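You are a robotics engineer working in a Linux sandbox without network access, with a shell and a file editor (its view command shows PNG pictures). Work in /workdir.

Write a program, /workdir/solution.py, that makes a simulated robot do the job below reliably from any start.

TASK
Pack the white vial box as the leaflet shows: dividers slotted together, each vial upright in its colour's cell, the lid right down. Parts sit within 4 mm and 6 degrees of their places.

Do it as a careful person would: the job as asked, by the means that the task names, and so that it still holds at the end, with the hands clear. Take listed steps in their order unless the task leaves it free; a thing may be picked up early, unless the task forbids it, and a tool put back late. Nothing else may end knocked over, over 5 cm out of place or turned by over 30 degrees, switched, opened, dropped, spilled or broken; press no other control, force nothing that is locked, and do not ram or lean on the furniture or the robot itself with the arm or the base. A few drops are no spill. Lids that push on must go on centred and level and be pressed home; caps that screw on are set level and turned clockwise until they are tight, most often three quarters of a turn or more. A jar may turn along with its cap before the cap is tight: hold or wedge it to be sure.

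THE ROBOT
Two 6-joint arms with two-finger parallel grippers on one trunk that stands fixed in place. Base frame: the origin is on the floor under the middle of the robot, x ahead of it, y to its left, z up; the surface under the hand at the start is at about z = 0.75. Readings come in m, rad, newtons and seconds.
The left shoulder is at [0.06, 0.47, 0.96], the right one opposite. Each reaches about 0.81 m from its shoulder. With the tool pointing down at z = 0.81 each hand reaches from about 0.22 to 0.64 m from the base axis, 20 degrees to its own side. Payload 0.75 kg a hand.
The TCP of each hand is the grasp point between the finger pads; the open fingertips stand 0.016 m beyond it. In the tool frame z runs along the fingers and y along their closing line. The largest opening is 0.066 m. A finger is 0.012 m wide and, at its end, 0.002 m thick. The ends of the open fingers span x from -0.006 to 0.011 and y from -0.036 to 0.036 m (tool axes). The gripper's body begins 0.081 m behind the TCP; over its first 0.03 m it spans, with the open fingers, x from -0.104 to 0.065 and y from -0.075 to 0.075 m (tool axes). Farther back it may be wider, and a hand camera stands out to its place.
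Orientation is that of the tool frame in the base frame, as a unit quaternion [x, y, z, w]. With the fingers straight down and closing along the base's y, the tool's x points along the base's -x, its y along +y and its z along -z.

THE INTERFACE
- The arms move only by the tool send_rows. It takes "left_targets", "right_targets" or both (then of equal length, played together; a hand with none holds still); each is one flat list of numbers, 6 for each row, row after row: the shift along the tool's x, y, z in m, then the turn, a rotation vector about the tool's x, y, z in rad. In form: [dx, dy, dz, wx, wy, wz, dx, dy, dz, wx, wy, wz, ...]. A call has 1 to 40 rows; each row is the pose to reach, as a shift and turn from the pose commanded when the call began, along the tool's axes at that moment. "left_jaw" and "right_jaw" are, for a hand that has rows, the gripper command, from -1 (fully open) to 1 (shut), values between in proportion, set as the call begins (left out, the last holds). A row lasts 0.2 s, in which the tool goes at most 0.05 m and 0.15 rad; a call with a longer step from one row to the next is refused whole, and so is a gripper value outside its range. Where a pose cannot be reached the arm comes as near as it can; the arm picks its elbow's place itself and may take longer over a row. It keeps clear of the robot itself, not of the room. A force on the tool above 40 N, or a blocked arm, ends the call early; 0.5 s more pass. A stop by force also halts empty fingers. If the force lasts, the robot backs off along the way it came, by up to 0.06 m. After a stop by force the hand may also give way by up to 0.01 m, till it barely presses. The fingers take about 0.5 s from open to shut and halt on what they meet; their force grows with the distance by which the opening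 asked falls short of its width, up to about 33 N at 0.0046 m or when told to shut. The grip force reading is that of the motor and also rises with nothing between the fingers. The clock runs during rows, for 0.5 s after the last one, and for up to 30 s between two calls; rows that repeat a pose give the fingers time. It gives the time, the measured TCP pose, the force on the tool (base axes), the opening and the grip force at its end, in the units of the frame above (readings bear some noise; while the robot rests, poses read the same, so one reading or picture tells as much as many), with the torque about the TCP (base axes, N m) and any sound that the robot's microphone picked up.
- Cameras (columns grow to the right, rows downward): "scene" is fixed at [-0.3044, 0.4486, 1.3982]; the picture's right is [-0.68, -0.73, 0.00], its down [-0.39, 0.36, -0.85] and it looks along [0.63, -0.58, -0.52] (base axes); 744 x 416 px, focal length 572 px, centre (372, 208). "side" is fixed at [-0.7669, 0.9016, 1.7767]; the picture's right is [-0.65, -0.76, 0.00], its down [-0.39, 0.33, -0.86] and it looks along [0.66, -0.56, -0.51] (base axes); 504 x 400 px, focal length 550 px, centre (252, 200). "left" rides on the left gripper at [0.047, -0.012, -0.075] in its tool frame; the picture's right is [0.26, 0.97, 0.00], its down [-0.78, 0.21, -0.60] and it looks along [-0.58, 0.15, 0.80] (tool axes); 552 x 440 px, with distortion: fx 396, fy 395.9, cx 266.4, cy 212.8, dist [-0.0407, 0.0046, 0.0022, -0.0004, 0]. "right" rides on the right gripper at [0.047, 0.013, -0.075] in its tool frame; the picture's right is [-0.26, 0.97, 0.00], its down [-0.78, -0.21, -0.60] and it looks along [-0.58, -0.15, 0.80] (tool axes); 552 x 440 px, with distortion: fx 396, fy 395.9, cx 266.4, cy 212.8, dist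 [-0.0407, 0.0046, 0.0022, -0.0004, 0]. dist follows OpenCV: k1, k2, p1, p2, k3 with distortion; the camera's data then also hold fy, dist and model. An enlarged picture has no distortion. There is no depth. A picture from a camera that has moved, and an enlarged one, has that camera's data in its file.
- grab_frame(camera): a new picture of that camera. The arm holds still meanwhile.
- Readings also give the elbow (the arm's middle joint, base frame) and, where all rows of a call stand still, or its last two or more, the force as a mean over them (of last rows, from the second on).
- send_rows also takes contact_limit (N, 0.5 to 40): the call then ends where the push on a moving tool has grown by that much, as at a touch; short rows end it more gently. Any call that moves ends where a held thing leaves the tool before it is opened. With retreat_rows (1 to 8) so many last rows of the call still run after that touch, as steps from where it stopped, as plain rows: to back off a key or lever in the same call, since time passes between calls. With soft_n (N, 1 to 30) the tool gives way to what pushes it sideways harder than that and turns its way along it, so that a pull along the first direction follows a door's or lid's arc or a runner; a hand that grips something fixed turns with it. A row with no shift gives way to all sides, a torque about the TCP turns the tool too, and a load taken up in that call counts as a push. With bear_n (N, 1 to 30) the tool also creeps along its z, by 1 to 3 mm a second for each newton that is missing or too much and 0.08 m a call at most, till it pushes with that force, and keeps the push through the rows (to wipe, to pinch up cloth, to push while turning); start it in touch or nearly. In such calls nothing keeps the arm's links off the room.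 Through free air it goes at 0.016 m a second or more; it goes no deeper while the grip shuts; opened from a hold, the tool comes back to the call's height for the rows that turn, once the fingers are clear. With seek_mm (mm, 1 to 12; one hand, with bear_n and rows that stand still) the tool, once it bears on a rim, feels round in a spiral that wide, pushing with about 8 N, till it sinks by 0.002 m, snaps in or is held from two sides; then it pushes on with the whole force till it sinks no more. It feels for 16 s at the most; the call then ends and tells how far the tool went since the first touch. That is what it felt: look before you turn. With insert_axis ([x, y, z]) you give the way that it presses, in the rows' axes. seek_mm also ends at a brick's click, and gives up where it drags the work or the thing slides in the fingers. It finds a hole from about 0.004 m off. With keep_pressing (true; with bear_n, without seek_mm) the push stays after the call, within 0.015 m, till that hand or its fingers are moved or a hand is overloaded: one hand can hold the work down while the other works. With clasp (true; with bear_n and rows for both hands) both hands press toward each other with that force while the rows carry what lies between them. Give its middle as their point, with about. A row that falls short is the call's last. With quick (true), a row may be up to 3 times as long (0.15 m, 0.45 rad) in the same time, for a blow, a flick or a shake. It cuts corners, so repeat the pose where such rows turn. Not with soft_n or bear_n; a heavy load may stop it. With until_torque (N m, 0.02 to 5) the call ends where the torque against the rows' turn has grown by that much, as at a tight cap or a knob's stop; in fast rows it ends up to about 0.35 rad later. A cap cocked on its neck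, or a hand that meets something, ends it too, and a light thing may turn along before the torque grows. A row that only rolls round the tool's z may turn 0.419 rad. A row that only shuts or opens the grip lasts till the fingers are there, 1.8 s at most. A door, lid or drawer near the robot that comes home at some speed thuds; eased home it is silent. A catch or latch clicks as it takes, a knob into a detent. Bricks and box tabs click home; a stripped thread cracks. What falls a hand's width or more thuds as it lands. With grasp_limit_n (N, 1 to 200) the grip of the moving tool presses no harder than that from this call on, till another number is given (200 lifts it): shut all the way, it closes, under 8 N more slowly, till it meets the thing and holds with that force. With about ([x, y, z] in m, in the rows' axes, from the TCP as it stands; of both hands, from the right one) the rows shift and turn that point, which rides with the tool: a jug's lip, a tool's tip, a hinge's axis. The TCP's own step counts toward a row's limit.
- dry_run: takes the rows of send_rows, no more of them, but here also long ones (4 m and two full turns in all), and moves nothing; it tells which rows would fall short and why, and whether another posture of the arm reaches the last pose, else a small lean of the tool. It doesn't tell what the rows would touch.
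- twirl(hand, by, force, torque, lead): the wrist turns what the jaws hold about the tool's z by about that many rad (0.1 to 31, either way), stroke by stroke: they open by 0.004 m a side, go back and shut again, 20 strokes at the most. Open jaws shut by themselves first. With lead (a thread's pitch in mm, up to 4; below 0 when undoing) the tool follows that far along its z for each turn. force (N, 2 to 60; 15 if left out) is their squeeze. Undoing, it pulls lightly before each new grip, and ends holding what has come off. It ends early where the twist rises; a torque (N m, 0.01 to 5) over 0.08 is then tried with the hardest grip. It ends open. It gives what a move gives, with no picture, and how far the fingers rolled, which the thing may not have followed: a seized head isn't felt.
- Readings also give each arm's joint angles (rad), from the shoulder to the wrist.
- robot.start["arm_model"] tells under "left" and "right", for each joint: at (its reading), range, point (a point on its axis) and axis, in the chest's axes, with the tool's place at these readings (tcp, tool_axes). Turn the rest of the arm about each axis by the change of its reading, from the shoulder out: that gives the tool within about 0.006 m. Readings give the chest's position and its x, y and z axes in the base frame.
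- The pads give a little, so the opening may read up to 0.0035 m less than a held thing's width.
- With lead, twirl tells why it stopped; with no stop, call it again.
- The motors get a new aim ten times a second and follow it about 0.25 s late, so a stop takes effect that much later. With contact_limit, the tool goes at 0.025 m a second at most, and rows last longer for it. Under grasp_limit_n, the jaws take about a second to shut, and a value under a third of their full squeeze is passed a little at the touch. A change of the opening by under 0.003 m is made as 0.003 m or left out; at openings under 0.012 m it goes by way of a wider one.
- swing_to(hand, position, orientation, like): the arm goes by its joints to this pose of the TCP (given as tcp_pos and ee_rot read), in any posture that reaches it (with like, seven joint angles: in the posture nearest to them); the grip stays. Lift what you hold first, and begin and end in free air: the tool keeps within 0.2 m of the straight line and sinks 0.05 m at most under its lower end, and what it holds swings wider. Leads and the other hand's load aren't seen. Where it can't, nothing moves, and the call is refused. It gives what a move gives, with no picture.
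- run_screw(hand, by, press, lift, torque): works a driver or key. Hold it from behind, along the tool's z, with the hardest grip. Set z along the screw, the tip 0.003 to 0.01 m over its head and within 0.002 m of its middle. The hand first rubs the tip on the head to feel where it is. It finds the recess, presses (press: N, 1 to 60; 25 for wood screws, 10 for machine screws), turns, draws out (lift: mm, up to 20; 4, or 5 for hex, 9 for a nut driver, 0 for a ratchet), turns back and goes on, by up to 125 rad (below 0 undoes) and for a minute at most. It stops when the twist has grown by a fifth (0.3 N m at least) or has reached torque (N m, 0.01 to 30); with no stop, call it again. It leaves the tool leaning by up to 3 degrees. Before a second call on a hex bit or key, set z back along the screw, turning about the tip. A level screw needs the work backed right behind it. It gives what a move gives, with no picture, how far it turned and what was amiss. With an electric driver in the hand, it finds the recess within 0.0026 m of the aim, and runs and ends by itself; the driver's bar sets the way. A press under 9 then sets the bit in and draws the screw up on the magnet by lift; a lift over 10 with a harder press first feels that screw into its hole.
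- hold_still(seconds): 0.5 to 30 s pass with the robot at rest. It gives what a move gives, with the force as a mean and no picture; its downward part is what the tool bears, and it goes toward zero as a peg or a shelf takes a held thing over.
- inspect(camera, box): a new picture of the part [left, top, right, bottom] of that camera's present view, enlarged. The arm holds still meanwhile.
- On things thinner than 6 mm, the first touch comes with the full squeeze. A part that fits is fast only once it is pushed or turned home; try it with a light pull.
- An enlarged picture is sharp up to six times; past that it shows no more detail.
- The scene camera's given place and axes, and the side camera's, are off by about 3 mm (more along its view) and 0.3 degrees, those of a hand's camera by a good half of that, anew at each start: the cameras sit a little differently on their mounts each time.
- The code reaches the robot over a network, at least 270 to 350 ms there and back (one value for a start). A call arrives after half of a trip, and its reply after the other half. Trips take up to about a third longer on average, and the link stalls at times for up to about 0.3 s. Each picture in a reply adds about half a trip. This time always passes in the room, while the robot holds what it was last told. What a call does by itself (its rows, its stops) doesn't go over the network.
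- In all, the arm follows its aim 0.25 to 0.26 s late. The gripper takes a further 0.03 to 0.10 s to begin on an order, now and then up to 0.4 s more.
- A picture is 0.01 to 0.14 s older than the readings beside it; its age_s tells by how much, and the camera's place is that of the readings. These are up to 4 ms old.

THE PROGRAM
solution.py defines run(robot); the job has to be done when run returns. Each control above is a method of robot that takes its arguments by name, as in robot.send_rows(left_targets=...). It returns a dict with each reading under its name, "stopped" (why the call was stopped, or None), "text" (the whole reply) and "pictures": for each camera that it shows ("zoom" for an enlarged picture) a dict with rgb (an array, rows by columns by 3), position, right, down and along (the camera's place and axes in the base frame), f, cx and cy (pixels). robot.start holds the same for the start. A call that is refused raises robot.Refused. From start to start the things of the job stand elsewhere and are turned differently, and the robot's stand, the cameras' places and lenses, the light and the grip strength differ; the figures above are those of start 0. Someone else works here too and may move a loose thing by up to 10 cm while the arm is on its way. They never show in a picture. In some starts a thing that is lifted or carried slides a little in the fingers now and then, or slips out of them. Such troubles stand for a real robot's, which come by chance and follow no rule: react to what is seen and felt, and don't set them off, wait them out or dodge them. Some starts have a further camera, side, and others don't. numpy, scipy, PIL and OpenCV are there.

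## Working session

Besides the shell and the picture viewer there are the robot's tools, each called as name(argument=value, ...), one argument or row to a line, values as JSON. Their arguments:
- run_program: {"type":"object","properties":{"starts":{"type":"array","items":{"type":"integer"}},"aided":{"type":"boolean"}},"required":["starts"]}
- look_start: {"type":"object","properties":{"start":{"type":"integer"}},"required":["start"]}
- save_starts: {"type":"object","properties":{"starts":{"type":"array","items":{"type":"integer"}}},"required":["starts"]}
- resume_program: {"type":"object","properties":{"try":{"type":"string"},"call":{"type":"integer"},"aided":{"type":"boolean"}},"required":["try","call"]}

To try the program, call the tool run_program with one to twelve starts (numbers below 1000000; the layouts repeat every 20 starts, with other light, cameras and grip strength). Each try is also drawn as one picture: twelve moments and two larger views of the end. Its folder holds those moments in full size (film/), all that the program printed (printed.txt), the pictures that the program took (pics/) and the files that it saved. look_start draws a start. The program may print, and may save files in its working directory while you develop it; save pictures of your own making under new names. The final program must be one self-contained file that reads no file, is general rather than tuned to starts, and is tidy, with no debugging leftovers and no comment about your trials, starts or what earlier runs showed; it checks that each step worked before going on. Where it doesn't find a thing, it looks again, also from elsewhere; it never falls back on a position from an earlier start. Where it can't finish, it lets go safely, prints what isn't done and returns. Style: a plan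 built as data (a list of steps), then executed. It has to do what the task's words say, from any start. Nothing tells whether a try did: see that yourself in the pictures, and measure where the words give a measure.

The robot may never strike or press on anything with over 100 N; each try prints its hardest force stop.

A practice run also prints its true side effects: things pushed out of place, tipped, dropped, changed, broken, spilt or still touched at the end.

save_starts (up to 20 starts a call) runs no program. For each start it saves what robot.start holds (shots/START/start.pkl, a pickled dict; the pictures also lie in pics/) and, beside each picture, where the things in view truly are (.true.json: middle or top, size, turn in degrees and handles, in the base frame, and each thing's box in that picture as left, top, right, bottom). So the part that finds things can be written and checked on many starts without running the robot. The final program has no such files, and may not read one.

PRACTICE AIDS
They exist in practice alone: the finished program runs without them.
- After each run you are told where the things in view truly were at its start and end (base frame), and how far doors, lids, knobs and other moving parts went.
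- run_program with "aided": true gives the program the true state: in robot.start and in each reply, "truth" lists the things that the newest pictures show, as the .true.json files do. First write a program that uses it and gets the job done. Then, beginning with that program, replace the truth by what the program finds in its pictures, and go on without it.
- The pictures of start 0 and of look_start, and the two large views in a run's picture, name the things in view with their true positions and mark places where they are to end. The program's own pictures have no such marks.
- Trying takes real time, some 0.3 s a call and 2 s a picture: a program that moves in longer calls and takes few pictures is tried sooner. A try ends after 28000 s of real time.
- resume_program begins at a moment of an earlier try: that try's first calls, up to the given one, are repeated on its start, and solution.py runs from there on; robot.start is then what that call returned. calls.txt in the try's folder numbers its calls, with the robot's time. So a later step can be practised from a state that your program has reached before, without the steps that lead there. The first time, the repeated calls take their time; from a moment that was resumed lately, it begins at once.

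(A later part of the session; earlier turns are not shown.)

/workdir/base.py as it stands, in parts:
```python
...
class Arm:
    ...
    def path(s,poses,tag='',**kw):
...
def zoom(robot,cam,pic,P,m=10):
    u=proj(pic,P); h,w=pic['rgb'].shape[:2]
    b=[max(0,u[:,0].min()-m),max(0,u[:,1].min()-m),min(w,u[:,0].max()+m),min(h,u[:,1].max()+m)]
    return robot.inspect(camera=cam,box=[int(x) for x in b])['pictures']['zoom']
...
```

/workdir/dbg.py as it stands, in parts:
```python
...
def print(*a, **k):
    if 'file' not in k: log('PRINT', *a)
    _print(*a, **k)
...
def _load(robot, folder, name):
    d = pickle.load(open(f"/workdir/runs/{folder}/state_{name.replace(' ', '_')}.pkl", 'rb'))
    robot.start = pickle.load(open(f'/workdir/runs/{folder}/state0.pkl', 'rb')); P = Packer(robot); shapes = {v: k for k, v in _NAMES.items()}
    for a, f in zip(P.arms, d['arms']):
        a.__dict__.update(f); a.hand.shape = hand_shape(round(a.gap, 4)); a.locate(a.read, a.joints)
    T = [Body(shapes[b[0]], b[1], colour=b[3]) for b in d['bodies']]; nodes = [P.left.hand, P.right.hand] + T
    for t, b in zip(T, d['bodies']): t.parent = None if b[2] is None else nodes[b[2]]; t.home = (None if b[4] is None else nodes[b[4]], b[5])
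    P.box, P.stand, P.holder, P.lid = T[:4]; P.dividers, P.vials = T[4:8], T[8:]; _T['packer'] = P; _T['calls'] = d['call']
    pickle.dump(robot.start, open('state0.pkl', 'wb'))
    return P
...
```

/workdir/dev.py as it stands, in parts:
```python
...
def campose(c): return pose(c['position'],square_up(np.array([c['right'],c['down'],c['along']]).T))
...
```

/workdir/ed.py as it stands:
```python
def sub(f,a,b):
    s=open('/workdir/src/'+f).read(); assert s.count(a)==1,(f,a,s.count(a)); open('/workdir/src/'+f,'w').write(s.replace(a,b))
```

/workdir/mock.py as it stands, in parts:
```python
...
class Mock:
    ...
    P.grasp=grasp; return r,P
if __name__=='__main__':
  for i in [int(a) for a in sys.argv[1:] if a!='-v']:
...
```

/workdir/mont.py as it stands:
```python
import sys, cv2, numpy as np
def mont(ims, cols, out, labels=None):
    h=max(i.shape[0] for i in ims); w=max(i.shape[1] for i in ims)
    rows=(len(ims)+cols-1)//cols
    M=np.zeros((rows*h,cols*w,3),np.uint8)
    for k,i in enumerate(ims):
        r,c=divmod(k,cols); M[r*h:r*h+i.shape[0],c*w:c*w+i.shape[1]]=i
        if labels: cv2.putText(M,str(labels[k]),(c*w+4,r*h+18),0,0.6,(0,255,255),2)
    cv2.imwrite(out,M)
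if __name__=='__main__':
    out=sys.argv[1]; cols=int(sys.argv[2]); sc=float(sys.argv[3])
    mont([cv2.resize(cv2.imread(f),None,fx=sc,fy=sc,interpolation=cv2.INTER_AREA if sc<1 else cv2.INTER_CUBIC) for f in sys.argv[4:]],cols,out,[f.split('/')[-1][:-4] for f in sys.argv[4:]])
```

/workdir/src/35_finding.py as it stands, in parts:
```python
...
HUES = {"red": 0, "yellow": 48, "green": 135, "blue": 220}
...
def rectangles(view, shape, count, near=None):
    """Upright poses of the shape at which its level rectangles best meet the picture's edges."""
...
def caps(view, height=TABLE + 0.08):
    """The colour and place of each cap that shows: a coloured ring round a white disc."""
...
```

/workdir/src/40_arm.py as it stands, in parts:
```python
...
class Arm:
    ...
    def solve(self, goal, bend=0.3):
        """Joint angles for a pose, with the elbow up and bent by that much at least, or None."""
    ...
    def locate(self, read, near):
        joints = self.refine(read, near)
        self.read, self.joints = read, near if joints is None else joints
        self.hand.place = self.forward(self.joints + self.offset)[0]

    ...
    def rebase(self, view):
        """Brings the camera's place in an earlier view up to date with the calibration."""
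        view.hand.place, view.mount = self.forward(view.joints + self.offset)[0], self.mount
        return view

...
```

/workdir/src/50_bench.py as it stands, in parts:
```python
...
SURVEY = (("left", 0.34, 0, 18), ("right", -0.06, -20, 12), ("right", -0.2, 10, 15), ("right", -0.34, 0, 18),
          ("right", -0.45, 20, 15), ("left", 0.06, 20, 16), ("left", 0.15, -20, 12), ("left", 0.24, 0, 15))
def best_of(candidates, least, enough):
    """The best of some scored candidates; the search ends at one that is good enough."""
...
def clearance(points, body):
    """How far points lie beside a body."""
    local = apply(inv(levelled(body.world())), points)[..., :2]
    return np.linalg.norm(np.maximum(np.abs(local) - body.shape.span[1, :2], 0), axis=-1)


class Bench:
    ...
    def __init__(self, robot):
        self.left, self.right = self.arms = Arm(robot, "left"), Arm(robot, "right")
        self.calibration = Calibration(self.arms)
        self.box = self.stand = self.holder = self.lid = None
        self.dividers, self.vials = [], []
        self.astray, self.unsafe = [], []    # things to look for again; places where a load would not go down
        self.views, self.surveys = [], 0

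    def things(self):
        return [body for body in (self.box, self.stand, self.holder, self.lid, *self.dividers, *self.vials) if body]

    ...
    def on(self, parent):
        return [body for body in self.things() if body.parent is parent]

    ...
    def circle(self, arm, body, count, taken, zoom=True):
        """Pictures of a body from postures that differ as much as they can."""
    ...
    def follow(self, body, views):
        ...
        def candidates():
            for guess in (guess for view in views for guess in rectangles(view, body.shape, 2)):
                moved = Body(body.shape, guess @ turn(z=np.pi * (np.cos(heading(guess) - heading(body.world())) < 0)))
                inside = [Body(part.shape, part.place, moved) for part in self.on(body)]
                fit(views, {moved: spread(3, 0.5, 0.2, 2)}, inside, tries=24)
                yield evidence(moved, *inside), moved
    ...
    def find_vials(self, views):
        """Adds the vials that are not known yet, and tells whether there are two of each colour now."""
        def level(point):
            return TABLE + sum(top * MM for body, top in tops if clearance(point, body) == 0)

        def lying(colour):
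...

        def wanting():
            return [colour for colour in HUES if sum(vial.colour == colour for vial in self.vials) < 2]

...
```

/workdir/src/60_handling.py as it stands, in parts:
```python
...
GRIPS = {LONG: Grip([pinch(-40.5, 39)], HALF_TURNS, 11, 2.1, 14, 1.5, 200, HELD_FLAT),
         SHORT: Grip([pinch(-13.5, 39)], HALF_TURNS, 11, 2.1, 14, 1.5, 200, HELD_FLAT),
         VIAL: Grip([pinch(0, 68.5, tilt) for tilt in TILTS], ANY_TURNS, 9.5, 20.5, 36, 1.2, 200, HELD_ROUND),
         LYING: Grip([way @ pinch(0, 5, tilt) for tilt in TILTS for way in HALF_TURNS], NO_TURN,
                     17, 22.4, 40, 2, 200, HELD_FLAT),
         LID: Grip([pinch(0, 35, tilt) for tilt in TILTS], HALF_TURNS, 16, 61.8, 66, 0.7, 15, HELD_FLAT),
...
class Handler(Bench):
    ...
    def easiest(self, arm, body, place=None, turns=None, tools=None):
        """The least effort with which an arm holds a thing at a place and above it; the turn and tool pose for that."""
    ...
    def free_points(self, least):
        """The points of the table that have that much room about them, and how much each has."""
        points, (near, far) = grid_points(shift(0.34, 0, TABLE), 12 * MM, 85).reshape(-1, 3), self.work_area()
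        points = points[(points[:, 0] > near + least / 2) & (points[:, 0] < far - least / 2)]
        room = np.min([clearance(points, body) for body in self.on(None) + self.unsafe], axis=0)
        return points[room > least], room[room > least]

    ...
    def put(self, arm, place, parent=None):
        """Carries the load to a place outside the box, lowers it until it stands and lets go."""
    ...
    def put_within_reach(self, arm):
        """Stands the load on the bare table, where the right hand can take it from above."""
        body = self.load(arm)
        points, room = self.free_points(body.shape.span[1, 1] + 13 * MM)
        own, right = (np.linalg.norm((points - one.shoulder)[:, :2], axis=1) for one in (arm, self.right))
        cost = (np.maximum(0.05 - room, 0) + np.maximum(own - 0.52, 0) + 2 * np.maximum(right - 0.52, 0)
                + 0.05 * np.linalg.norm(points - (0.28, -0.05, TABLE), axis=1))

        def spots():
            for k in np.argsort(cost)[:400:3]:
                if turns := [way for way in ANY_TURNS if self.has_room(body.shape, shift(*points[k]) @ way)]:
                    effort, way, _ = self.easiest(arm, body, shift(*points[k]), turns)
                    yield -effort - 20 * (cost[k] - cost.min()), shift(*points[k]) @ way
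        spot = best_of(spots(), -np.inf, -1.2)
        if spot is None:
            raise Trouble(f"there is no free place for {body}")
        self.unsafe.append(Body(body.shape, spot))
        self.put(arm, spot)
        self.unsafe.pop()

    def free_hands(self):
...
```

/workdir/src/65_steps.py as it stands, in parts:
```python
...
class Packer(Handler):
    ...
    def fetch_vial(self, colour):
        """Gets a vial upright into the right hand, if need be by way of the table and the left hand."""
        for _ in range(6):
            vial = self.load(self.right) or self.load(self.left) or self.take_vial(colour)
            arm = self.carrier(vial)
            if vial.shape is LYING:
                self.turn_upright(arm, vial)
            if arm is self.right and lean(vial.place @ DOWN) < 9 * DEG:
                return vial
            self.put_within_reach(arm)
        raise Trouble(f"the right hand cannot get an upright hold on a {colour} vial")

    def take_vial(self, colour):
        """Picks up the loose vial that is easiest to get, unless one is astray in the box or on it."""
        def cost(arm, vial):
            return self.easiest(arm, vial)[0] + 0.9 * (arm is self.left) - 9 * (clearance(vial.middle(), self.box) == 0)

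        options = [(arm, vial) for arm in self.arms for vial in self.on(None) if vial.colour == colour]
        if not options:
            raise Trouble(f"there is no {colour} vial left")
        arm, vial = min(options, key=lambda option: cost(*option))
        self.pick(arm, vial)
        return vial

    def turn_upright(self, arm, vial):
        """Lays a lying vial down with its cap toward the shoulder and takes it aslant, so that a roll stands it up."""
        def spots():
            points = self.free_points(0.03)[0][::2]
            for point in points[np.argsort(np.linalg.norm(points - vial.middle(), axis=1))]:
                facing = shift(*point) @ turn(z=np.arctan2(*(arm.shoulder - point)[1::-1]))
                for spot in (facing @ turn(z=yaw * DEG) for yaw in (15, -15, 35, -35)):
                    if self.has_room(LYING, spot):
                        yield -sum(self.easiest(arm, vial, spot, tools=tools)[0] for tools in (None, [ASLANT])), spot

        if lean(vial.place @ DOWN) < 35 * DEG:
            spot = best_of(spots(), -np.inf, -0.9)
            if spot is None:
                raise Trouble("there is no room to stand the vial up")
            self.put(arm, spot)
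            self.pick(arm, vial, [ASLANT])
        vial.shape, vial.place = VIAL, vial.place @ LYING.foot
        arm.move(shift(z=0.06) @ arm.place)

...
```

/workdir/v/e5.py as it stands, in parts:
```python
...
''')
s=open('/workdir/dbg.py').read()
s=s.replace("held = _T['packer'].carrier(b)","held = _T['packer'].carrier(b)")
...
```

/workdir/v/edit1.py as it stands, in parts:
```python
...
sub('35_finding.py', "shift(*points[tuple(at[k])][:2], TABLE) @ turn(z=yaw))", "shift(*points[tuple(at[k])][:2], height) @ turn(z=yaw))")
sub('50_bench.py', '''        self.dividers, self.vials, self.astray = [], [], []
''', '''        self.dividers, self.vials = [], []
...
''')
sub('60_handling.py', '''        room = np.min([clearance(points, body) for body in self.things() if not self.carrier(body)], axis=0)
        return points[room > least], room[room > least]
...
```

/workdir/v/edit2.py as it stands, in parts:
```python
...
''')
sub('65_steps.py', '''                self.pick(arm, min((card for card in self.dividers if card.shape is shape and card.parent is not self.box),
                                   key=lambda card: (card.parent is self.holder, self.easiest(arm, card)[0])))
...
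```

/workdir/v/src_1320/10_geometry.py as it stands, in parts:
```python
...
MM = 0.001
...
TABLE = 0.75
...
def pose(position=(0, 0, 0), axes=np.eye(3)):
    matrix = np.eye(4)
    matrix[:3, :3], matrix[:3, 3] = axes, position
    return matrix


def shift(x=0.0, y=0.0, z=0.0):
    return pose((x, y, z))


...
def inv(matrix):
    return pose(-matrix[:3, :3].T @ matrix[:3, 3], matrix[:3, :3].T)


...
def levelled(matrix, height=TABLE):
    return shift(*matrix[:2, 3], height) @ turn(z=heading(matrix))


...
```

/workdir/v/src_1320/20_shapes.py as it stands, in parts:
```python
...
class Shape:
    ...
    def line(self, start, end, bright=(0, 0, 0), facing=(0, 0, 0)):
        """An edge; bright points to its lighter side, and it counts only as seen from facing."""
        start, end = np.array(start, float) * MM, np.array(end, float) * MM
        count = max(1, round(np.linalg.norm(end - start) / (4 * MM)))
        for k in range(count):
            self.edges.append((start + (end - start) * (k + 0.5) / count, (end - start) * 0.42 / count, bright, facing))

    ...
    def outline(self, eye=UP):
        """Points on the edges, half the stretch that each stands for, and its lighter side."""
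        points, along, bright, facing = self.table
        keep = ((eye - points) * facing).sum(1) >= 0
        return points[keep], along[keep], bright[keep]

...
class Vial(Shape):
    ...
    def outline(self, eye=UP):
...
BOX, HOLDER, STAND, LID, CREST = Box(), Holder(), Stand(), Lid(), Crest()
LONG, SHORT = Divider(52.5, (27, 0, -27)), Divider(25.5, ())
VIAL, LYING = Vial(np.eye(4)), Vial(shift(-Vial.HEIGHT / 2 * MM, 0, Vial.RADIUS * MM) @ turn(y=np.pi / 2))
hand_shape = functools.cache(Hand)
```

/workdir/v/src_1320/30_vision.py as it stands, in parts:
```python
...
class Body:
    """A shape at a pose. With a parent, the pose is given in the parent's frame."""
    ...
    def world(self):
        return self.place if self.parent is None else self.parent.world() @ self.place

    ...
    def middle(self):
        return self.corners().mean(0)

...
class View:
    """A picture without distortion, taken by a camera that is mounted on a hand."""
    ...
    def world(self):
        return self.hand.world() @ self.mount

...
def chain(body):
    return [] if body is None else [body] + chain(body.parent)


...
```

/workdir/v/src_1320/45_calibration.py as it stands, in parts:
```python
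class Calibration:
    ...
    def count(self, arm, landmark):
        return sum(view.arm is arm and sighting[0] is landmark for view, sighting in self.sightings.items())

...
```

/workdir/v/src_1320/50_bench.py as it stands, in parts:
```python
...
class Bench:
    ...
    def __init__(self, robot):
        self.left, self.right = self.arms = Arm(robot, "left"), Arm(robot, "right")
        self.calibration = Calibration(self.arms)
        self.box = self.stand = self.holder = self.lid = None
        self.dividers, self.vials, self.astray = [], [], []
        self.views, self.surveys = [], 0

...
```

```bash
cd /workdir && for r in 038_start51 035_start31; do echo $r; grep -E "====|grip l 31.5|HELD" -B1 runs/$r/log.txt | grep -A1 -E "move l" | grep "move l" | cut -c1-60 | awk '{printf "%s %s %s %s| ", $(NF-8),$(NF-7),$(NF-6),$(NF-5)}' | cut -c1-900; echo; done; cat > t.py <<'E'
from mock import *
import pickle
exec(open('/workdir/dbg.py').read().split('_FIELDS')[0].split('_NAMES')[0][:0])
NAMES = {BOX: 'box', HOLDER: 'holder', STAND: 'stand', LID: 'lid', VIAL: 'vial', LONG: 'long', SHORT: 'short', LYING: 'lying'}
def load(folder,name):
    d = pickle.load(open(f"/workdir/runs/{folder}/state_{name.replace(' ', '_')}.pkl", 'rb'))
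    r=Mock(0); r.start = pickle.load(open(f'/workdir/runs/{folder}/state0.pkl', 'rb')); P = r.P= Packer(r); shapes = {v: k for k, v in NAMES.items()}
    for a, f in zip(P.arms, d['arms']):
        a.__dict__.update(f); a.hand.shape = hand_shape(round(a.gap, 4)); a.locate(a.read, a.joints)
    T = [Body(shapes[b[0]], b[1], colour=b[3]) for b in d['bodies']]; nodes = [P.left.hand, P.right.hand] + T
    for t, b in zip(T, d['bodies']): t.parent = None if b[2] is None else nodes[b[2]]; t.home = (None if b[4] is None else nodes[b[4]], b[5])
    P.box, P.stand, P.holder, P.lid = T[:4]; P.dividers, P.vials = T[4:8], T[8:]
    return P
def plan(P,out,marks=()):
    im=np.full((700,1200,3),255,np.uint8)
    def px(p): return (int(600-p[1]*1000),int(700-p[0]*1000))
    for b in P.things():
        for p in b.outline(): cv2.circle(im,px(p),1,(0,0,0),-1)
    for p in P.free_points(.024)[0]: cv2.circle(im,px(p),2,(200,200,255),-1)
    for x in (0.17,0.2,0.3,0.4,0.5): cv2.line(im,px((x,-.6)),px((x,.6)),(200,200,200))
    for a in P.arms:
        for rr in (535,570): cv2.circle(im,px(a.shoulder),rr,(0,200,0))
    for p,c in marks: cv2.circle(im,px(p),4,c,-1)
    cv2.imwrite(out,im)
if __name__=='__main__':
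    P=load('038_start51','blue vial 2'); v=[v for v in P.on(None) if v.colour=='blue'][0]; marks=[]
    for p in P.free_points(.024)[0]:
        if abs(p[1])<.16 and p[0]<.42:
            e=[P.easiest(a,v,shift(*p),tools=GRIPS[VIAL].tools[:1])[0] for a in P.arms]
            marks.append((p,(255*int(e[0]<9),0,255*int(e[1]<9))))
            if max(e)<9: print(p,np.round(e,2))
    plan(P,'v/p.png',marks)
E
cp t.py st.py; python3 t.py
```

```text
038_start51
l [300. 340. 950.]| [267. 33. 933.] lean| [265. 34. 934.] lean| [266. 34. 935.] lean| [264. 37. 934.] lean| [318. 37. 933.] lean| [318. 38. 933.] lean| l [319. 38. 934.]| [318. 38. 933.] lean| l [319. 39. 934.]| l [319. 38. 932.]| l [319. 39. 934.]| [319. 38. 933.] lean| [319. 39. 933.] lean| l [319. 38. 934.]| l [319. 38. 934.]| [318. 38. 933.] lean| [421. 85. 870.] lean| l [368. -42. 904.]| [282. 87. 934.] lean| l [282. 87. 933.]| l [282. 87. 933.]| l [282. 87. 934.]| [282. 87. 934.] lean| l [282. 87. 934.]| [282. 87. 934.] lean| [282. 88. 933.] lean| [282. 87. 934.] lean| [281. 86. 935.] lean| l [282. 87. 934.]| [281. 87. 932.] lean| l [282. 87. 933.]| l [282. 87. 935.]| l [283. 84. 932.]| [283. 85. 934.] lean| l [283. 86. 934.]| l [295. 85. 933.]| l [293. 82. 935.]| l [282. 82. 934.]| l [283. 82. 933.]| l [283. 82. 933.]| l [282. 86. 934.]| l [281. 80. 933.]| [278. 81. 934.] lean| l 

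035_start31
l [300. 340. 950.]| l [266. 33. 933.]| [265. 33. 934.] lean| [265. 34. 934.] lean| [266. 32. 934.] lean| [267. 33. 933.] lean| [265. 35. 934.] lean| [265. 35. 934.] lean| [266. 34. 933.] lean| 

[0.36 0.   0.75] [1.65 1.68]
[0.38 0.   0.75] [2.15 2.39]
[0.27 0.04 0.75] [0.02 0.87]
[0.28 0.04 0.75] [0.02 1.15]
[0.29 0.04 0.75] [0.02 1.46]
[0.3  0.04 0.75] [0.03 1.82]
[0.32 0.04 0.75] [0.02 2.89]
[0.27 0.05 0.75] [0.02 1.57]
[0.28 0.05 0.75] [0.02 1.9 ]
[0.29 0.05 0.75] [0.03 3.74]
```

View /workdir/v/p.png

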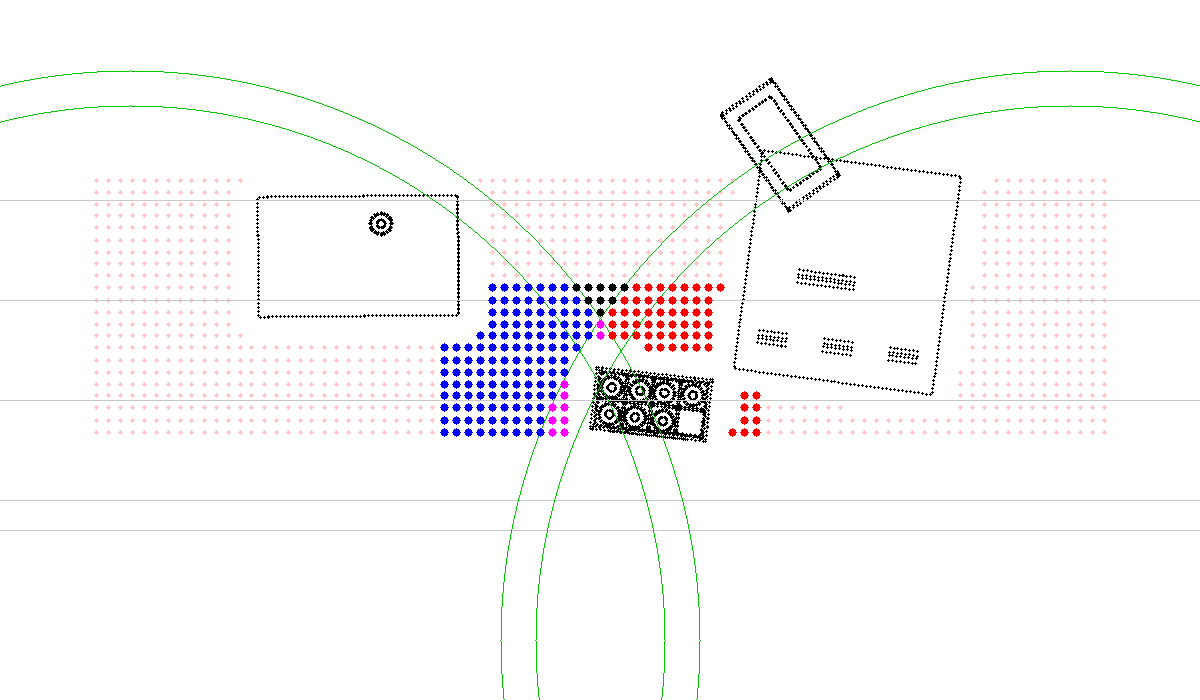

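```bash
cd /workdir && for s in 33 32 45; do n=$(grep -nE "==== (green|red) vial 2" runs/038_start$s/log.txt | tail -1 | cut -d: -f1); echo "== $s"; sed -n "$n,+42p" runs/038_start$s/log.txt | grep -vE "glide|      (long|short|lid|holder|box|stand)|      vial (blue|yellow)" | cut -c1-140; done; grep -nE "INJECT drop" -A3 runs/038_start{33,32,45,35}/log.txt | grep INJECT
```

```text
== 33
[624   990] ==== green vial 2
[626  1000]   move r [ 563. -176.  863.] lean 24 miss [-1.5  0.4 -2.8] [-0.2 -0.1 -0.5] gap 65.9
[628  1001]   o57 r lying  [ 1.2 -2.8  0.   0.   0.1  0.7] ev 0.14 weak 0.15 n [24 25 12]
[630  1003]   o58 r lying  [ 1.1  0.6 -0.2 -0.   0.  -0.5] ev 0.20 weak 0.23 n [20 12  4]
[632  1005]   o59 r lying  [-0.4 -3.6 -0.   0.   0.1  0.9] ev 0.13 weak 0.15 n [24 27 14]
[632  1005] PRINT green vial 2: the green vial is not where it was
[662  1045]   o60 r stand  [-5.6 -1.4 -0.  -0.  -0.   0.5] ev 0.33 weak 0.29 n [185 112   0]
[662  1045]   o60 r stand  [-5.9  0.9 -0.1 -0.   0.  -0.2] ev 0.33 weak 0.30 n [245 143   0]
[662  1045]   o60 r stand  [ 2.5 -0.8  0.1 -0.   0.  -0.8] ev 0.28 weak 0.27 n [158  87   0]
[662  1045]   o60 r stand  [ 1.8  0.5  0.  -0.   0.   0.8] ev 0.32 weak 0.25 n [116 119   0]
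[662  1045]   o60 r stand  [-1.1 -1.2  0.1 -0.   0.   1.1] ev 0.30 weak 0.31 n [262 128   0]
[662  1045]   o60 r stand  [ 2.1  1.3 -0.3  0.  -0.1 -1.5] ev 0.33 weak 0.31 n [264 121   0]
[662  1045]   o60 r stand  [ 1.2 -1.   0.  -0.   0.   1.4] ev 0.30 weak 0.22 n [144  76   0]
[662  1045]   o60 r stand  [ 1.7  1.6  0.  -0.   0.  -1.8] ev 0.36 weak 0.33 n [67 79  0]
[662  1045]   o60 r stand  [-2.  -2.1 -0.1 -0.  -0.  -1.8] ev 0.31 weak 0.24 n [197 113   0]
[662  1045]   o60 r stand  [ 0.3 -0.6 -0.   0.  -0.  -0.7] ev 0.31 weak 0.29 n [136  56   0]
[662  1045]   o60 r stand  [-5.1  1.5 -0.1  0.   0.   0.2] ev 0.30 weak 0.24 n [186 110   0]
[662  1045]   o60 r stand  [-3.4 -4.4 -0.1 -0.1  0.  -0. ] ev 0.41 weak 0.42 n [213  88   0]
[662  1045]   o60 r stand  [-4.8 -2.  -0.   0.   0.   0.3] ev 0.30 weak 0.24 n [187 110   0]
[662  1045]   o60 r stand  [-1.1 -4.1 -0.1 -0.1  0.   0.1] ev 0.38 weak 0.39 n [213  88   0]
[662  1045]   o60 r stand  [ 2.7  2.  -0.1  0.  -0.1 -1.7] ev 0.34 weak 0.23 n [190 113   0]
[662  1045]   o60 r stand  [ 4.9  1.4 -0.1  0.  -0.   2. ] ev 0.29 weak 0.23 n [182 105   0]
[662  1045]   o60 r stand  [ 0.2 -1.1 -0.2  0.  -0.   1.9] ev 0.74 weak 0.68 n [89 67  0]
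[662  1045] SEARCH find_vials
[663  1071]   move l [300. 340. 950.] lean 0 miss [-1.5  0.7 -1. ] [ 0.4 -0.2 -0.2] gap 65.9
[696  1115]      vial red [387.9 -76.5 753. ] -38 0.59
[696  1115]      vial red [360.8 -79.  753.2] -38 0.58
[696  1115]      vial green [ 394.3 -129.5  752.9] -38 0.56
[696  1115]      lying green [ 564.5 -125.1  749.9] -173 0.44
[696  1115]      vial green [502.5 -82.3 750. ] 0 0.0
[697  1121]   move l [300. 340. 950.] lean 0 miss [-0.6  1.9 -3.5] [-0.4  0.3  0.1] gap 65.9
== 32
[392   678] ==== red vial 2
[393   683]   move r [ 300. -340.  950.] lean 0 miss [-0.8  0.4 -2.4] [ 0.3  0.4 -0. ] gap 66.0
[394   685]   move l [372. 161. 866.] lean 0 miss [ 2.5 -2.4 -0.4] [-0.  -0.2  0.1] gap 65.8
[396   687] PRINT red vial 2: the red vial is not where it was
[429   734]   o40 l stand  [-0.8  2.1  0.2 -0.  -0.   1.5] ev 0.27 weak 0.15 n [319 162   0]
[429   734]   o40 l stand  [-0.8 -2.2  0.1  0.   0.   1.6] ev 0.18 weak 0.15 n [319 145   0]
[429   734]   o40 l stand  [-0.9  0.6  0.2 -0.  -0.2 -1.9] ev 0.60 weak 0.57 n [345 201   0]
[429   734] SEARCH find_vials
[459   796]      vial red [335.4 -68.4 753.5] 39 0.51
[459   796]      vial red [385.4 174.6 754. ] 0 0.0
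[459   796]      vial green [419.7 264.1 754. ] 0 0.0
[459   796]      vial red [389.7 154.1 754. ] 0 0.0
[459   796]      vial red [379.7 110.5 754. ] 0 0.0
[459   796]      vial green [232.7 -29.1 750. ] 0 0.0
[460   802]   move l [300. 340. 950.] lean 0 miss [ 0.6  0.7 -1.2] [ 0.1 -0.2 -0.1] gap 65.8
[461   806]   move r [ 339. -114.  883.] lean 20 miss [1.6 1.4 0.4] [-0.2 -0.1  0.2] gap 66.0
[463   807]   o41 r box  [-0.   0.2 -0.  -0.  -0.   0. ] ev 0.81 weak 0.80 n [215  76   0]
[463   807]   o41 r vial  [ 0.6 -0.1  0.  -0.3  0.1 -0. ] ev 0.49 weak 0.60 n [21 16  5]
[463   807] INSIDE o41 x 26.3 swing 0.1
[463   807] INSIDE o41 x -1.0 swing -0.2
[463   807] INSIDE o41 x -27.2 swing -0.2
[464   812]   move r [ 300. -340.  950.] lean 0 miss [-2.1  0.3 -2.8] [0.2 0.4 0.1] gap 66.0
[465   815]   move l [383. 110. 866.] lean 0 miss [ 0.9  0.7 -2.4] [-0.2  0.3 -0.1] gap 65.8
[467   816] PRINT red vial 2: the red vial is not where it was
[500   863]   o42 l stand  [-0.5 -4.2 -0.5 -0.1 -0.1  2.2] ev 0.31 weak 0.30 n [343 190   0]
[500   863]   o42 l stand  [-0.7  1.4  0.7 -0.  -0.2  2. ] ev 0.54 weak 0.46 n [340 194   0]
[500   863]   o42 l stand  [ 1.6  0.3  0.8 -0.  -0.2 -1.9] ev 0.54 weak 0.44 n [340 194   0]
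[500   863]   o42 l stand  [-3.6 -1.6  0.1  0.   0.   0.5] ev 0.19 weak 0.18 n [296  94   0]
[500   863]   o42 l stand  [-0.3  0.7  0.7 -0.  -0.2  2. ] ev 0.53 weak 0.45 n [340 195   0]
[500   863]   o42 l stand  [-10.6   4.1   0.2  -0.   -0.1   0.4] ev 0.32 weak 0.21 n [313 197   0]
[500   863]   o42 l stand  [-1.7 -1.2 -0.1  0.1  0.   1.6] ev 0.34 weak 0.08 n [294 129   0]
== 45
[376   631] ==== red vial 2
[376   631] PRINT red vial 2: the red vial is out of the left hand's reach
[409   677]   o36 r stand  [ 3.3  1.7  0.2 -0.  -0.   1.6] ev 0.26 weak 0.20 n [292 191   0]
[409   677]   o36 r stand  [ 5.8 -0.5 -0.4 -0.1 -0.1 -4.6] ev 0.43 weak 0.30 n [323 177   0]
[409   677]   o36 r stand  [ 2.2  2.3 -0.5  0.  -0.  -4.5] ev 0.42 weak 0.32 n [287 188   0]
[409   677]   o36 r stand  [ 2.3  0.6 -0.2 -0.1  0.2  1.2] ev 0.58 weak 0.48 n [316 204   0]
[409   677]   o36 r stand  [ 3.2  2.2 -0.4 -0.1  0.2  1.3] ev 0.57 weak 0.47 n [316 203   0]
[409   677]   o36 r stand  [-0.1 -0.8 -0.3 -0.  -0.1  1.4] ev 0.23 weak 0.24 n [310 134   0]
[409   677]   o36 r stand  [-3.7  1.2 -0.2 -0.  -0.   1.1] ev 0.32 weak 0.29 n [147  81   0]
[409   677]   o36 r stand  [ 1.3  2.1 -0.3 -0.  -0.1  1. ] ev 0.30 weak 0.23 n [140  88   0]
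[409   677]   o36 r stand  [-0.1  1.  -0.2 -0.1  0.2  1.2] ev 0.58 weak 0.47 n [316 204   0]
[409   677]   o36 r stand  [ 0.  -3.   0.1  0.  -0.  -0.2] ev 0.32 weak 0.20 n [226  99   0]
[409   677]   o36 r stand  [-1.5 -7.   0.3  0.   0.   0.1] ev 0.40 weak 0.20 n [225  96   0]
[409   677]   o36 r stand  [-4.  -2.4  0.   0.  -0.   0.6] ev 0.24 weak 0.21 n [179  43   0]
[409   677]   o36 r stand  [-5.6  2.5  0.1  0.  -0.   0.4] ev 0.38 weak 0.37 n [165  79   0]
[409   677]   o36 r stand  [-1.2  0.2  0.  -0.  -0.  -1.6] ev 0.27 weak 0.26 n [169  76   0]
[409   677]   o36 r stand  [-0.6 -2.1  0.1  0.  -0.  -3.4] ev 0.37 weak 0.36 n [165  79   0]
[409   677]   o36 r stand  [ 0.4 -0.8 -0.  -0.  -0.  -2.2] ev 0.26 weak 0.24 n [169  77   0]
[409   677]   o36 r stand  [ 0.6  1.  -0.2 -0.1  0.2  1.2] ev 0.58 weak 0.48 n [316 204   0]
[409   677]   o36 r stand  [ 0.8  1.6 -0.  -0.1 -0.  -0.9] ev 0.33 weak 0.27 n [256 110   0]
[409   677]   o36 r stand  [ 1.6  0.3 -0.2 -0.1  0.2  1.2] ev 0.58 weak 0.47 n [316 204   0]
[409   677]   o36 r stand  [ 0.5 -1.9  0.   0.  -0.1 -3.7] ev 0.34 weak 0.24 n [326 175   0]
[409   677]   o36 r stand  [ 2.8  3.7 -0.2 -0.  -0.   1.3] ev 0.30 weak 0.27 n [147  80   0]
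[409   677]   o36 r stand  [-4.3  5.4 -0.1  0.  -0.1 -0.9] ev 0.30 weak 0.27 n [153 115   0]
[409   677] SEARCH find_vials
[409   677]      vial red [ 400.  -188.8  753.6] 136 0.53
[409   677]      vial green [360.7 -39.1 754. ] 0 0.0
[409   677]      vial green [426.7 110.9 754. ] 0 0.0
[409   677]      lying red [385.6  -6.9 771.8] -22 0.42
[410   704]   move l [300. 340. 950.] lean 0 miss [ 0.2  2.1 -2.7] [-0.3  0.4 -0.1] gap 66.1
[411   707]   move r [ 396. -208.  882.] lean 20 miss [ 1.7 -1.3  1.6] [ 0.1 -0.  -0. ] gap 65.8
runs/038_start33/log.txt:541:[524   831] INJECT drop the green vial right 0.6 [ 370.1 -107.2  849.5]
runs/038_start32/log.txt:304:[292   503] INJECT drop the red vial left 0.3 [374.4 150.1 848.3]
runs/038_start45/log.txt:302:[278   468] INJECT drop the red vial right 0.0 [358.1  10.2 848.3]
runs/038_start35/log.txt:352:[329   571] INJECT drop the red vial left 0.9 [225.6 -16.9 849.3]
```

```bash
cd /workdir && python3 mont.py v/m.png 2 0.9 runs/038_start33/o57.jpg runs/038_start33/o58.jpg runs/038_start33/film/11_*.png runs/038_start45/film/11_*.png; grep -n "lying" runs/038_start33/log.txt | cut -c1-130 | head -24
```

```text
565:[561   881]      lying green [ 565.6 -124.4  749.8] -173 0.4
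644:[628  1001]   o57 r lying  [ 1.2 -2.8  0.   0.   0.1  0.7] ev 0.14 weak 0.15 n [24 25 12]
645:[630  1003]   o58 r lying  [ 1.1  0.6 -0.2 -0.   0.  -0.5] ev 0.20 weak 0.23 n [20 12  4]
646:[632  1005]   o59 r lying  [-0.4 -3.6 -0.   0.   0.1  0.9] ev 0.13 weak 0.15 n [24 27 14]
681:[696  1115]      lying green [ 564.5 -125.1  749.9] -173 0.44
```

View /workdir/v/m.png

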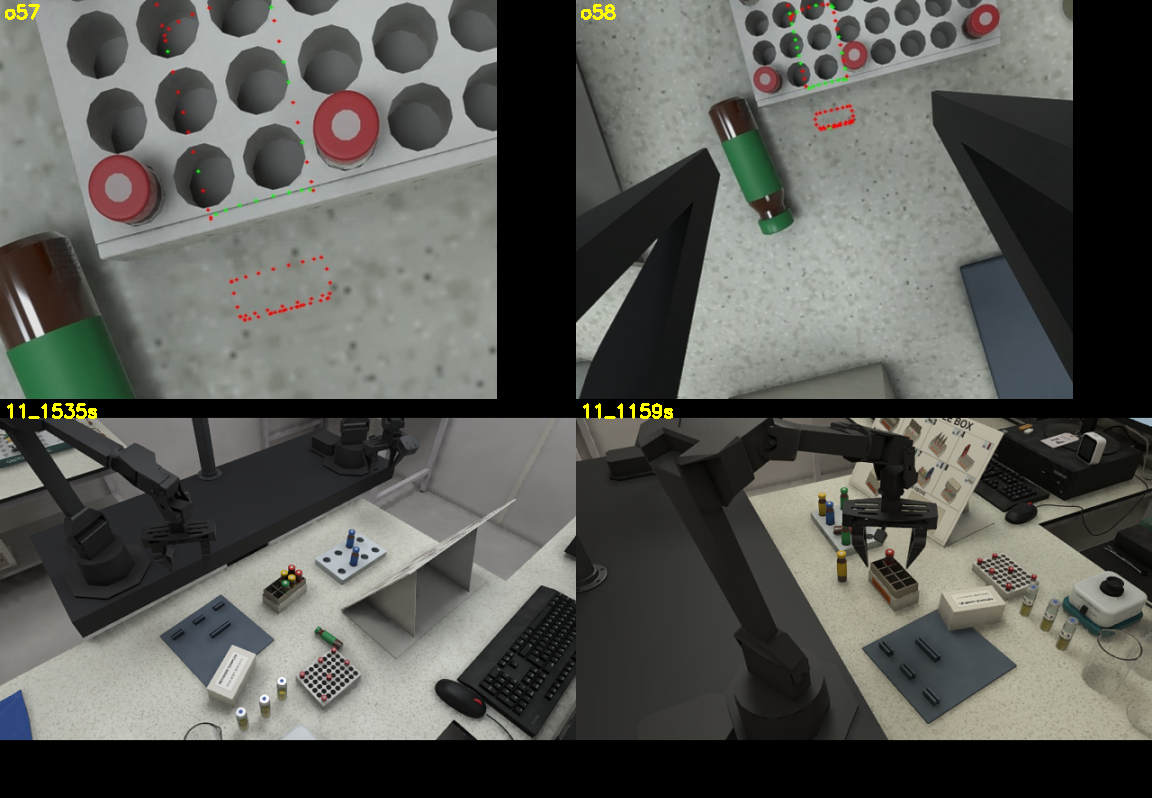

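```bash
cd /workdir && sed -n '556,580p;672,690p' runs/038_start33/log.txt | grep -E "vial|lying" | cut -c1-130; python3 - <<'E'
import pickle,numpy as np
o=pickle.load(open('/workdir/runs/038_start33/o57.pkl','rb'))
for s in o['state']: print(s[0],s[2],(s[1][:3,3]*1000).round(),s[3])
E
```

```text
[561   881]      vial yellow [ 364.3 -105.5  753.2] -38 0.6
[561   881]      vial red [388.  -75.5 753.2] -38 0.55
[561   881]      vial red [361.2 -78.7 753.2] -38 0.57
[561   881]      vial yellow [ 391.1 -102.4  753.2] -38 0.58
[561   881]      vial blue [425.  116.7 754. ] 0 0.0
[561   881]      vial blue [360.  166.7 754. ] 0 0.0
[561   881]      vial green [425.  216.7 754. ] 0 0.0
[561   881]      lying green [ 565.6 -124.4  749.8] -173 0.4
[565   897]   o50 r vial  [-0.1 -1.6  0.3  0.4  0.2 -0. ] ev 0.55 weak 0.58 n [34 35  5]
[565   897]   o50 r vial  [ 0.3 -0.5 -0.  -0.  -0.1  0. ] ev 0.59 weak 0.61 n [31 30  5]
[565   897]   o50 r vial  [-0.3 -0.1  0.1  0.1 -0.3  0. ] ev 0.58 weak 0.66 n [34 34  8]
[565   897]   o50 r vial  [-0.7 -0.9  0.   0.  -0.2 -0. ] ev 0.57 weak 0.64 n [30 32 10]
[569   905]   o51 l vial  [-0.2  0.1  0.4 -0.3  0.3  0. ] ev 0.61 weak 0.69 n [41 41 14]
[696  1115]      vial yellow [ 363.2 -107.1  753.3] -38 0.55
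[696  1115]      vial red [387.9 -76.5 753. ] -38 0.59
[696  1115]      vial red [360.8 -79.  753.2] -38 0.58
[696  1115]      vial yellow [ 390. -103.  753.] -38 0.57
[696  1115]      vial green [ 394.3 -129.5  752.9] -38 0.56
[696  1115]      vial blue [361.2 166.5 754. ] 0 0.0
[696  1115]      lying green [ 564.5 -125.1  749.9] -173 0.44
[696  1115]      vial blue [426.  116.2 754. ] 0 0.0
[696  1115]      vial green [502.5 -82.3 750. ] 0 0.0
[700  1126]   o61 r vial  [ 0.1 -0.3  0.1 -0.2  0.   0. ] ev 0.45 weak 0.49 n [34 29  1]
[700  1126]   o61 r vial  [ 0.  -0.   0.1 -0.   0.   0. ] ev 0.57 weak 0.58 n [28 28  6]
[700  1126]   o61 r vial  [ 0.1 -0.   0.2  0.  -0.  -0. ] ev 0.62 weak 0.69 n [31 30  5]
[700  1126]   o61 r vial  [ 0.   0.   0.1  0.1  0.  -0. ] ev 0.53 weak 0.55 n [29 29  6]
box None [ 379. -118.  750.] None
stand None [392. 140. 750.] None
holder None [ 378. -341.  749.] None
lid None [ 507. -375.  752.] None
long None [ 379. -118.  753.] box
short None [ 382. -145.  753.] box
short None [376. -91. 753.] box
short None [ 379. -118.  753.] box
vial yellow [ 363. -107.  753.] box
vial red [388. -76. 753.] box
vial red [361. -79. 753.] box
vial yellow [ 390. -103.  753.] box
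vial blue [425. 117. 754.] None
vial blue [360. 167. 754.] None
vial green [ 394. -130.  753.] box
lying green [ 615. -175.  750.] None
```

```bash
cd /workdir
cat > v/edit3.py <<'E'
import sys; sys.path.insert(0,'/workdir')
from ed import sub
sub('50_bench.py', '''        self.dividers, self.vials = [], []
        self.astray, self.unsafe = [], []    # things to look for again; places where a load would not go down
''', '''        self.dividers, self.vials, self.astray = [], [], []
''')
sub('60_handling.py', "for body in self.on(None) + self.unsafe], axis=0)", "for body in self.on(None)], axis=0)")
sub('60_handling.py', '''        self.unsafe.append(Body(body.shape, spot))
        self.put(arm, spot)
        self.unsafe.pop()
''', '''        self.put(arm, spot)
''')
sub('60_handling.py', '''                + 0.05 * np.linalg.norm(points - (0.28, -0.05, TABLE), axis=1))
''', '''                + 0.05 * np.linalg.norm(points - (0.28, -0.05, TABLE), axis=1)
                + 0.04 * arm.whim * arm.dice.random(len(points)))
''')
sub('60_handling.py', "for k in np.argsort(cost)[:400:3]:", "for k in np.argsort(cost)[:150]:")
sub('50_bench.py', '''            for guess in (guess for view in views for guess in rectangles(view, body.shape, 2)):
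''', '''            outlines = (guess for view in views for guess in rectangles(view, body.shape, 2))
            for guess in itertools.chain([levelled(body.world())], outlines):
''')
s=open('/workdir/src/50_bench.py').read()
i=s.index('        def wanting():')
s=s[:i]+'''        def wanting(unsure=()):
            colours = [vial.colour for vial in self.vials if vial not in unsure]
            return [colour for colour in HUES if colours.count(colour) < 2]

        tops = ((self.box, BOX.TOP - 1.5), (self.stand, STAND.TOP))
        sightings, seen_once = [cap for view in views for cap in caps(view)], []
        for colour, point in sightings:
            if all(np.linalg.norm(vial.middle()[:2] - point[:2]) > 16 * MM for vial in self.vials):
                floor = TABLE + STAND.FLOOR * MM * (level(point) > TABLE)
                self.vials.append(Body(VIAL, shift(*point[:2], floor), colour=colour))
                if sum(np.linalg.norm(other - point) < 16 * MM for _, other in sightings) == 1:
                    seen_once.append(self.vials[-1])
        for colour in [*HUES] * 2:
            if colour in wanting(seen_once):
                self.vials += filter(None, [best_of(lying(colour), 0.3, 0.5)])
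        self.vials = [vial for vial in self.vials if vial not in seen_once or vial.colour in wanting(seen_once)]
        return not wanting()
'''
open('/workdir/src/50_bench.py','w').write(s)
sub('65_steps.py', '''        for _ in range(6):
            vial = self.load(self.right) or self.load(self.left) or self.take_vial(colour)
''', '''        for relays in range(5):
            vial = self.load(self.right) or self.load(self.left) or self.take_vial(colour, 0.9 + 2 * relays)
''')
sub('65_steps.py', '''    def take_vial(self, colour):''', '''    def take_vial(self, colour, detour):''')
sub('65_steps.py', '''        """Picks up the loose vial that is easiest to get, unless one is astray in the box or on it."""
        def cost(arm, vial):
            return self.easiest(arm, vial)[0] + 0.9 * (arm is self.left) - 9 * (clearance(vial.middle(), self.box) == 0)
''', '''        """Picks up the easiest loose vial, first one astray in the box; the left hand's way counts as a detour."""
        def cost(arm, vial):
            in_box = clearance(vial.middle(), self.box) == 0
            return self.easiest(arm, vial)[0] + detour * (arm is self.left) - 20 * in_box
''')
E
python3 v/edit3.py; cat > t.py <<'E'
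# replay the surveys of real runs through find_vials
from st import *
G['fit']=fit
def survey_views(folder,P,first=0,count=8):
    out=[]
    for f in sorted(glob.glob(f'/workdir/runs/{folder}/pics/*zoom.png'))[first:first+count]:
        c=pic(f); cp=campose(c); best=None
        a=P.left if SURVEY[len(out)][0]=='left' else P.right; st=P.left.robot.start; side=a.side
        rd=pose(st[side+'_tcp_pos'],Rotation.from_quat(st[side+'_ee_rot']).as_matrix()); m=inv(rd)@campose(st['pictures'][side])
        q=a.solve(cp@inv(m),0); v=View(c,Body(hand_shape(.066),np.eye(4)),a.mount); v.arm,v.joints=a,q; out.append(a.rebase(v))
    return out
folders=sorted(os.path.basename(f) for f in glob.glob('/workdir/runs/03[678]_start*'))
half=int(sys.argv[1])>=10
for folder in folders[half::2]:
    P=load(folder,'draw the box near'); V=survey_views(folder,P); old=P.vials; P.vials=[]; t=time.time(); ok=P.find_vials(V)
    S=[c for v in V for c in caps(v)]
    print(folder,ok,len(old),len(P.vials),f'{time.time()-t:.0f}s','support',[int(sum(np.linalg.norm(p[:2]-v.middle()[:2])<.016 for _,p in S)) for v in P.vials],'err',[int(min(np.linalg.norm(v.middle()-o.middle()) for o in old)*1000) for v in P.vials],flush=True)
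E
bash par.sh t.py
```

```text
036_start21 True 8 8 3s support [4, 3, 3, 2, 3, 3, 3, 3] err [0, 0, 0, 1, 0, 0, 0, 0]
036_start26 True 8 8 3s support [2, 3, 2, 2, 3, 3, 3, 3] err [1, 1, 0, 0, 0, 0, 0, 0]
036_start30 True 8 8 3s support [4, 4, 3, 3, 2, 3, 3, 3] err [0, 0, 0, 0, 0, 1, 0, 1]
037_start27 True 8 8 3s support [4, 2, 2, 2, 3, 3, 3, 3] err [1, 0, 0, 0, 1, 0, 1, 0]
037_start32 True 8 8 3s support [4, 4, 3, 3, 3, 2, 3, 3] err [0, 0, 0, 1, 0, 0, 0, 0]
037_start34 True 8 8 3s support [2, 3, 3, 2, 2, 3, 3, 3] err [0, 0, 0, 0, 0, 0, 0, 0]
037_start36 True 8 8 3s support [4, 3, 3, 3, 2, 3, 3, 3] err [0, 0, 0, 0, 1, 1, 0, 0]
037_start38 True 8 8 2s support [2, 2, 3, 3, 3, 2, 2, 3] err [0, 0, 0, 0, 0, 1, 0, 0]
038_start27 True 8 8 3s support [4, 2, 2, 2, 3, 3, 3, 3] err [0, 0, 0, 0, 0, 0, 0, 0]
038_start32 True 8 8 3s support [4, 4, 3, 3, 3, 2, 3, 3] err [0, 1, 0, 1, 0, 1, 0, 0]
038_start35 True 8 8 13s support [3, 3, 3, 1, 2, 2, 3, 1] err [0, 0, 1, 0, 0, 0, 0, 0]
038_start43 True 8 8 3s support [3, 2, 2, 2, 3, 3, 3, 3] err [0, 1, 0, 0, 0, 0, 1, 0]
038_start45 True 8 8 3s support [3, 2, 3, 4, 2, 2, 2, 3] err [0, 0, 0, 0, 1, 1, 1, 1]
038_start51 True 8 8 3s support [4, 4, 3, 3, 3, 3, 3, 3] err [2, 2, 1, 2, 2, 2, 1, 2]
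036_start24 True 8 8 2s support [3, 2, 3, 2, 2, 3, 3, 3] err [0, 1, 0, 0, 0, 0, 0, 0]
036_start28 True 8 8 8s support [2, 1, 3, 2, 2, 2, 2, 3] err [0, 0, 0, 0, 0, 0, 0, 0]
036_start42 True 8 8 2s support [3, 2, 3, 3, 2, 2, 3, 3] err [0, 0, 1, 1, 1, 1, 1, 1]
037_start29 True 8 8 3s support [4, 4, 2, 3, 2, 3, 3, 3] err [0, 0, 0, 0, 0, 0, 0, 1]
037_start33 True 8 8 3s support [4, 2, 3, 2, 3, 3, 3, 3] err [0, 0, 0, 0, 0, 0, 1, 0]
037_start35 True 8 8 13s support [3, 3, 3, 1, 2, 3, 2, 1] err [1, 1, 1, 0, 0, 0, 0, 1]
037_start37 True 8 8 3s support [4, 4, 2, 2, 3, 3, 3, 3] err [0, 0, 2, 1, 1, 0, 1, 1]
037_start40 True 8 8 3s support [2, 2, 2, 2, 3, 3, 3, 3] err [0, 0, 0, 0, 0, 0, 0, 1]
038_start29 True 8 8 3s support [4, 4, 2, 2, 3, 3, 3, 3] err [0, 0, 0, 0, 0, 1, 1, 1]
038_start33 True 8 8 2s support [4, 2, 3, 2, 3, 3, 3, 3] err [0, 0, 0, 0, 0, 0, 0, 0]
038_start37 True 8 8 3s support [4, 4, 3, 2, 3, 3, 3, 3] err [1, 0, 1, 0, 1, 0, 0, 0]
038_start44 True 8 8 2s support [3, 2, 2, 2, 2, 3, 3, 3] err [0, 0, 0, 1, 1, 0, 0, 0]
038_start46 True 8 8 2s support [2, 3, 2, 2, 3, 3, 3, 3] err [1, 1, 0, 0, 0, 0, 0, 0]
038_start56 True 8 8 2s support [4, 3, 3, 3, 3, 3, 3, 3] err [0, 1, 0, 1, 0, 0, 0, 1]
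```

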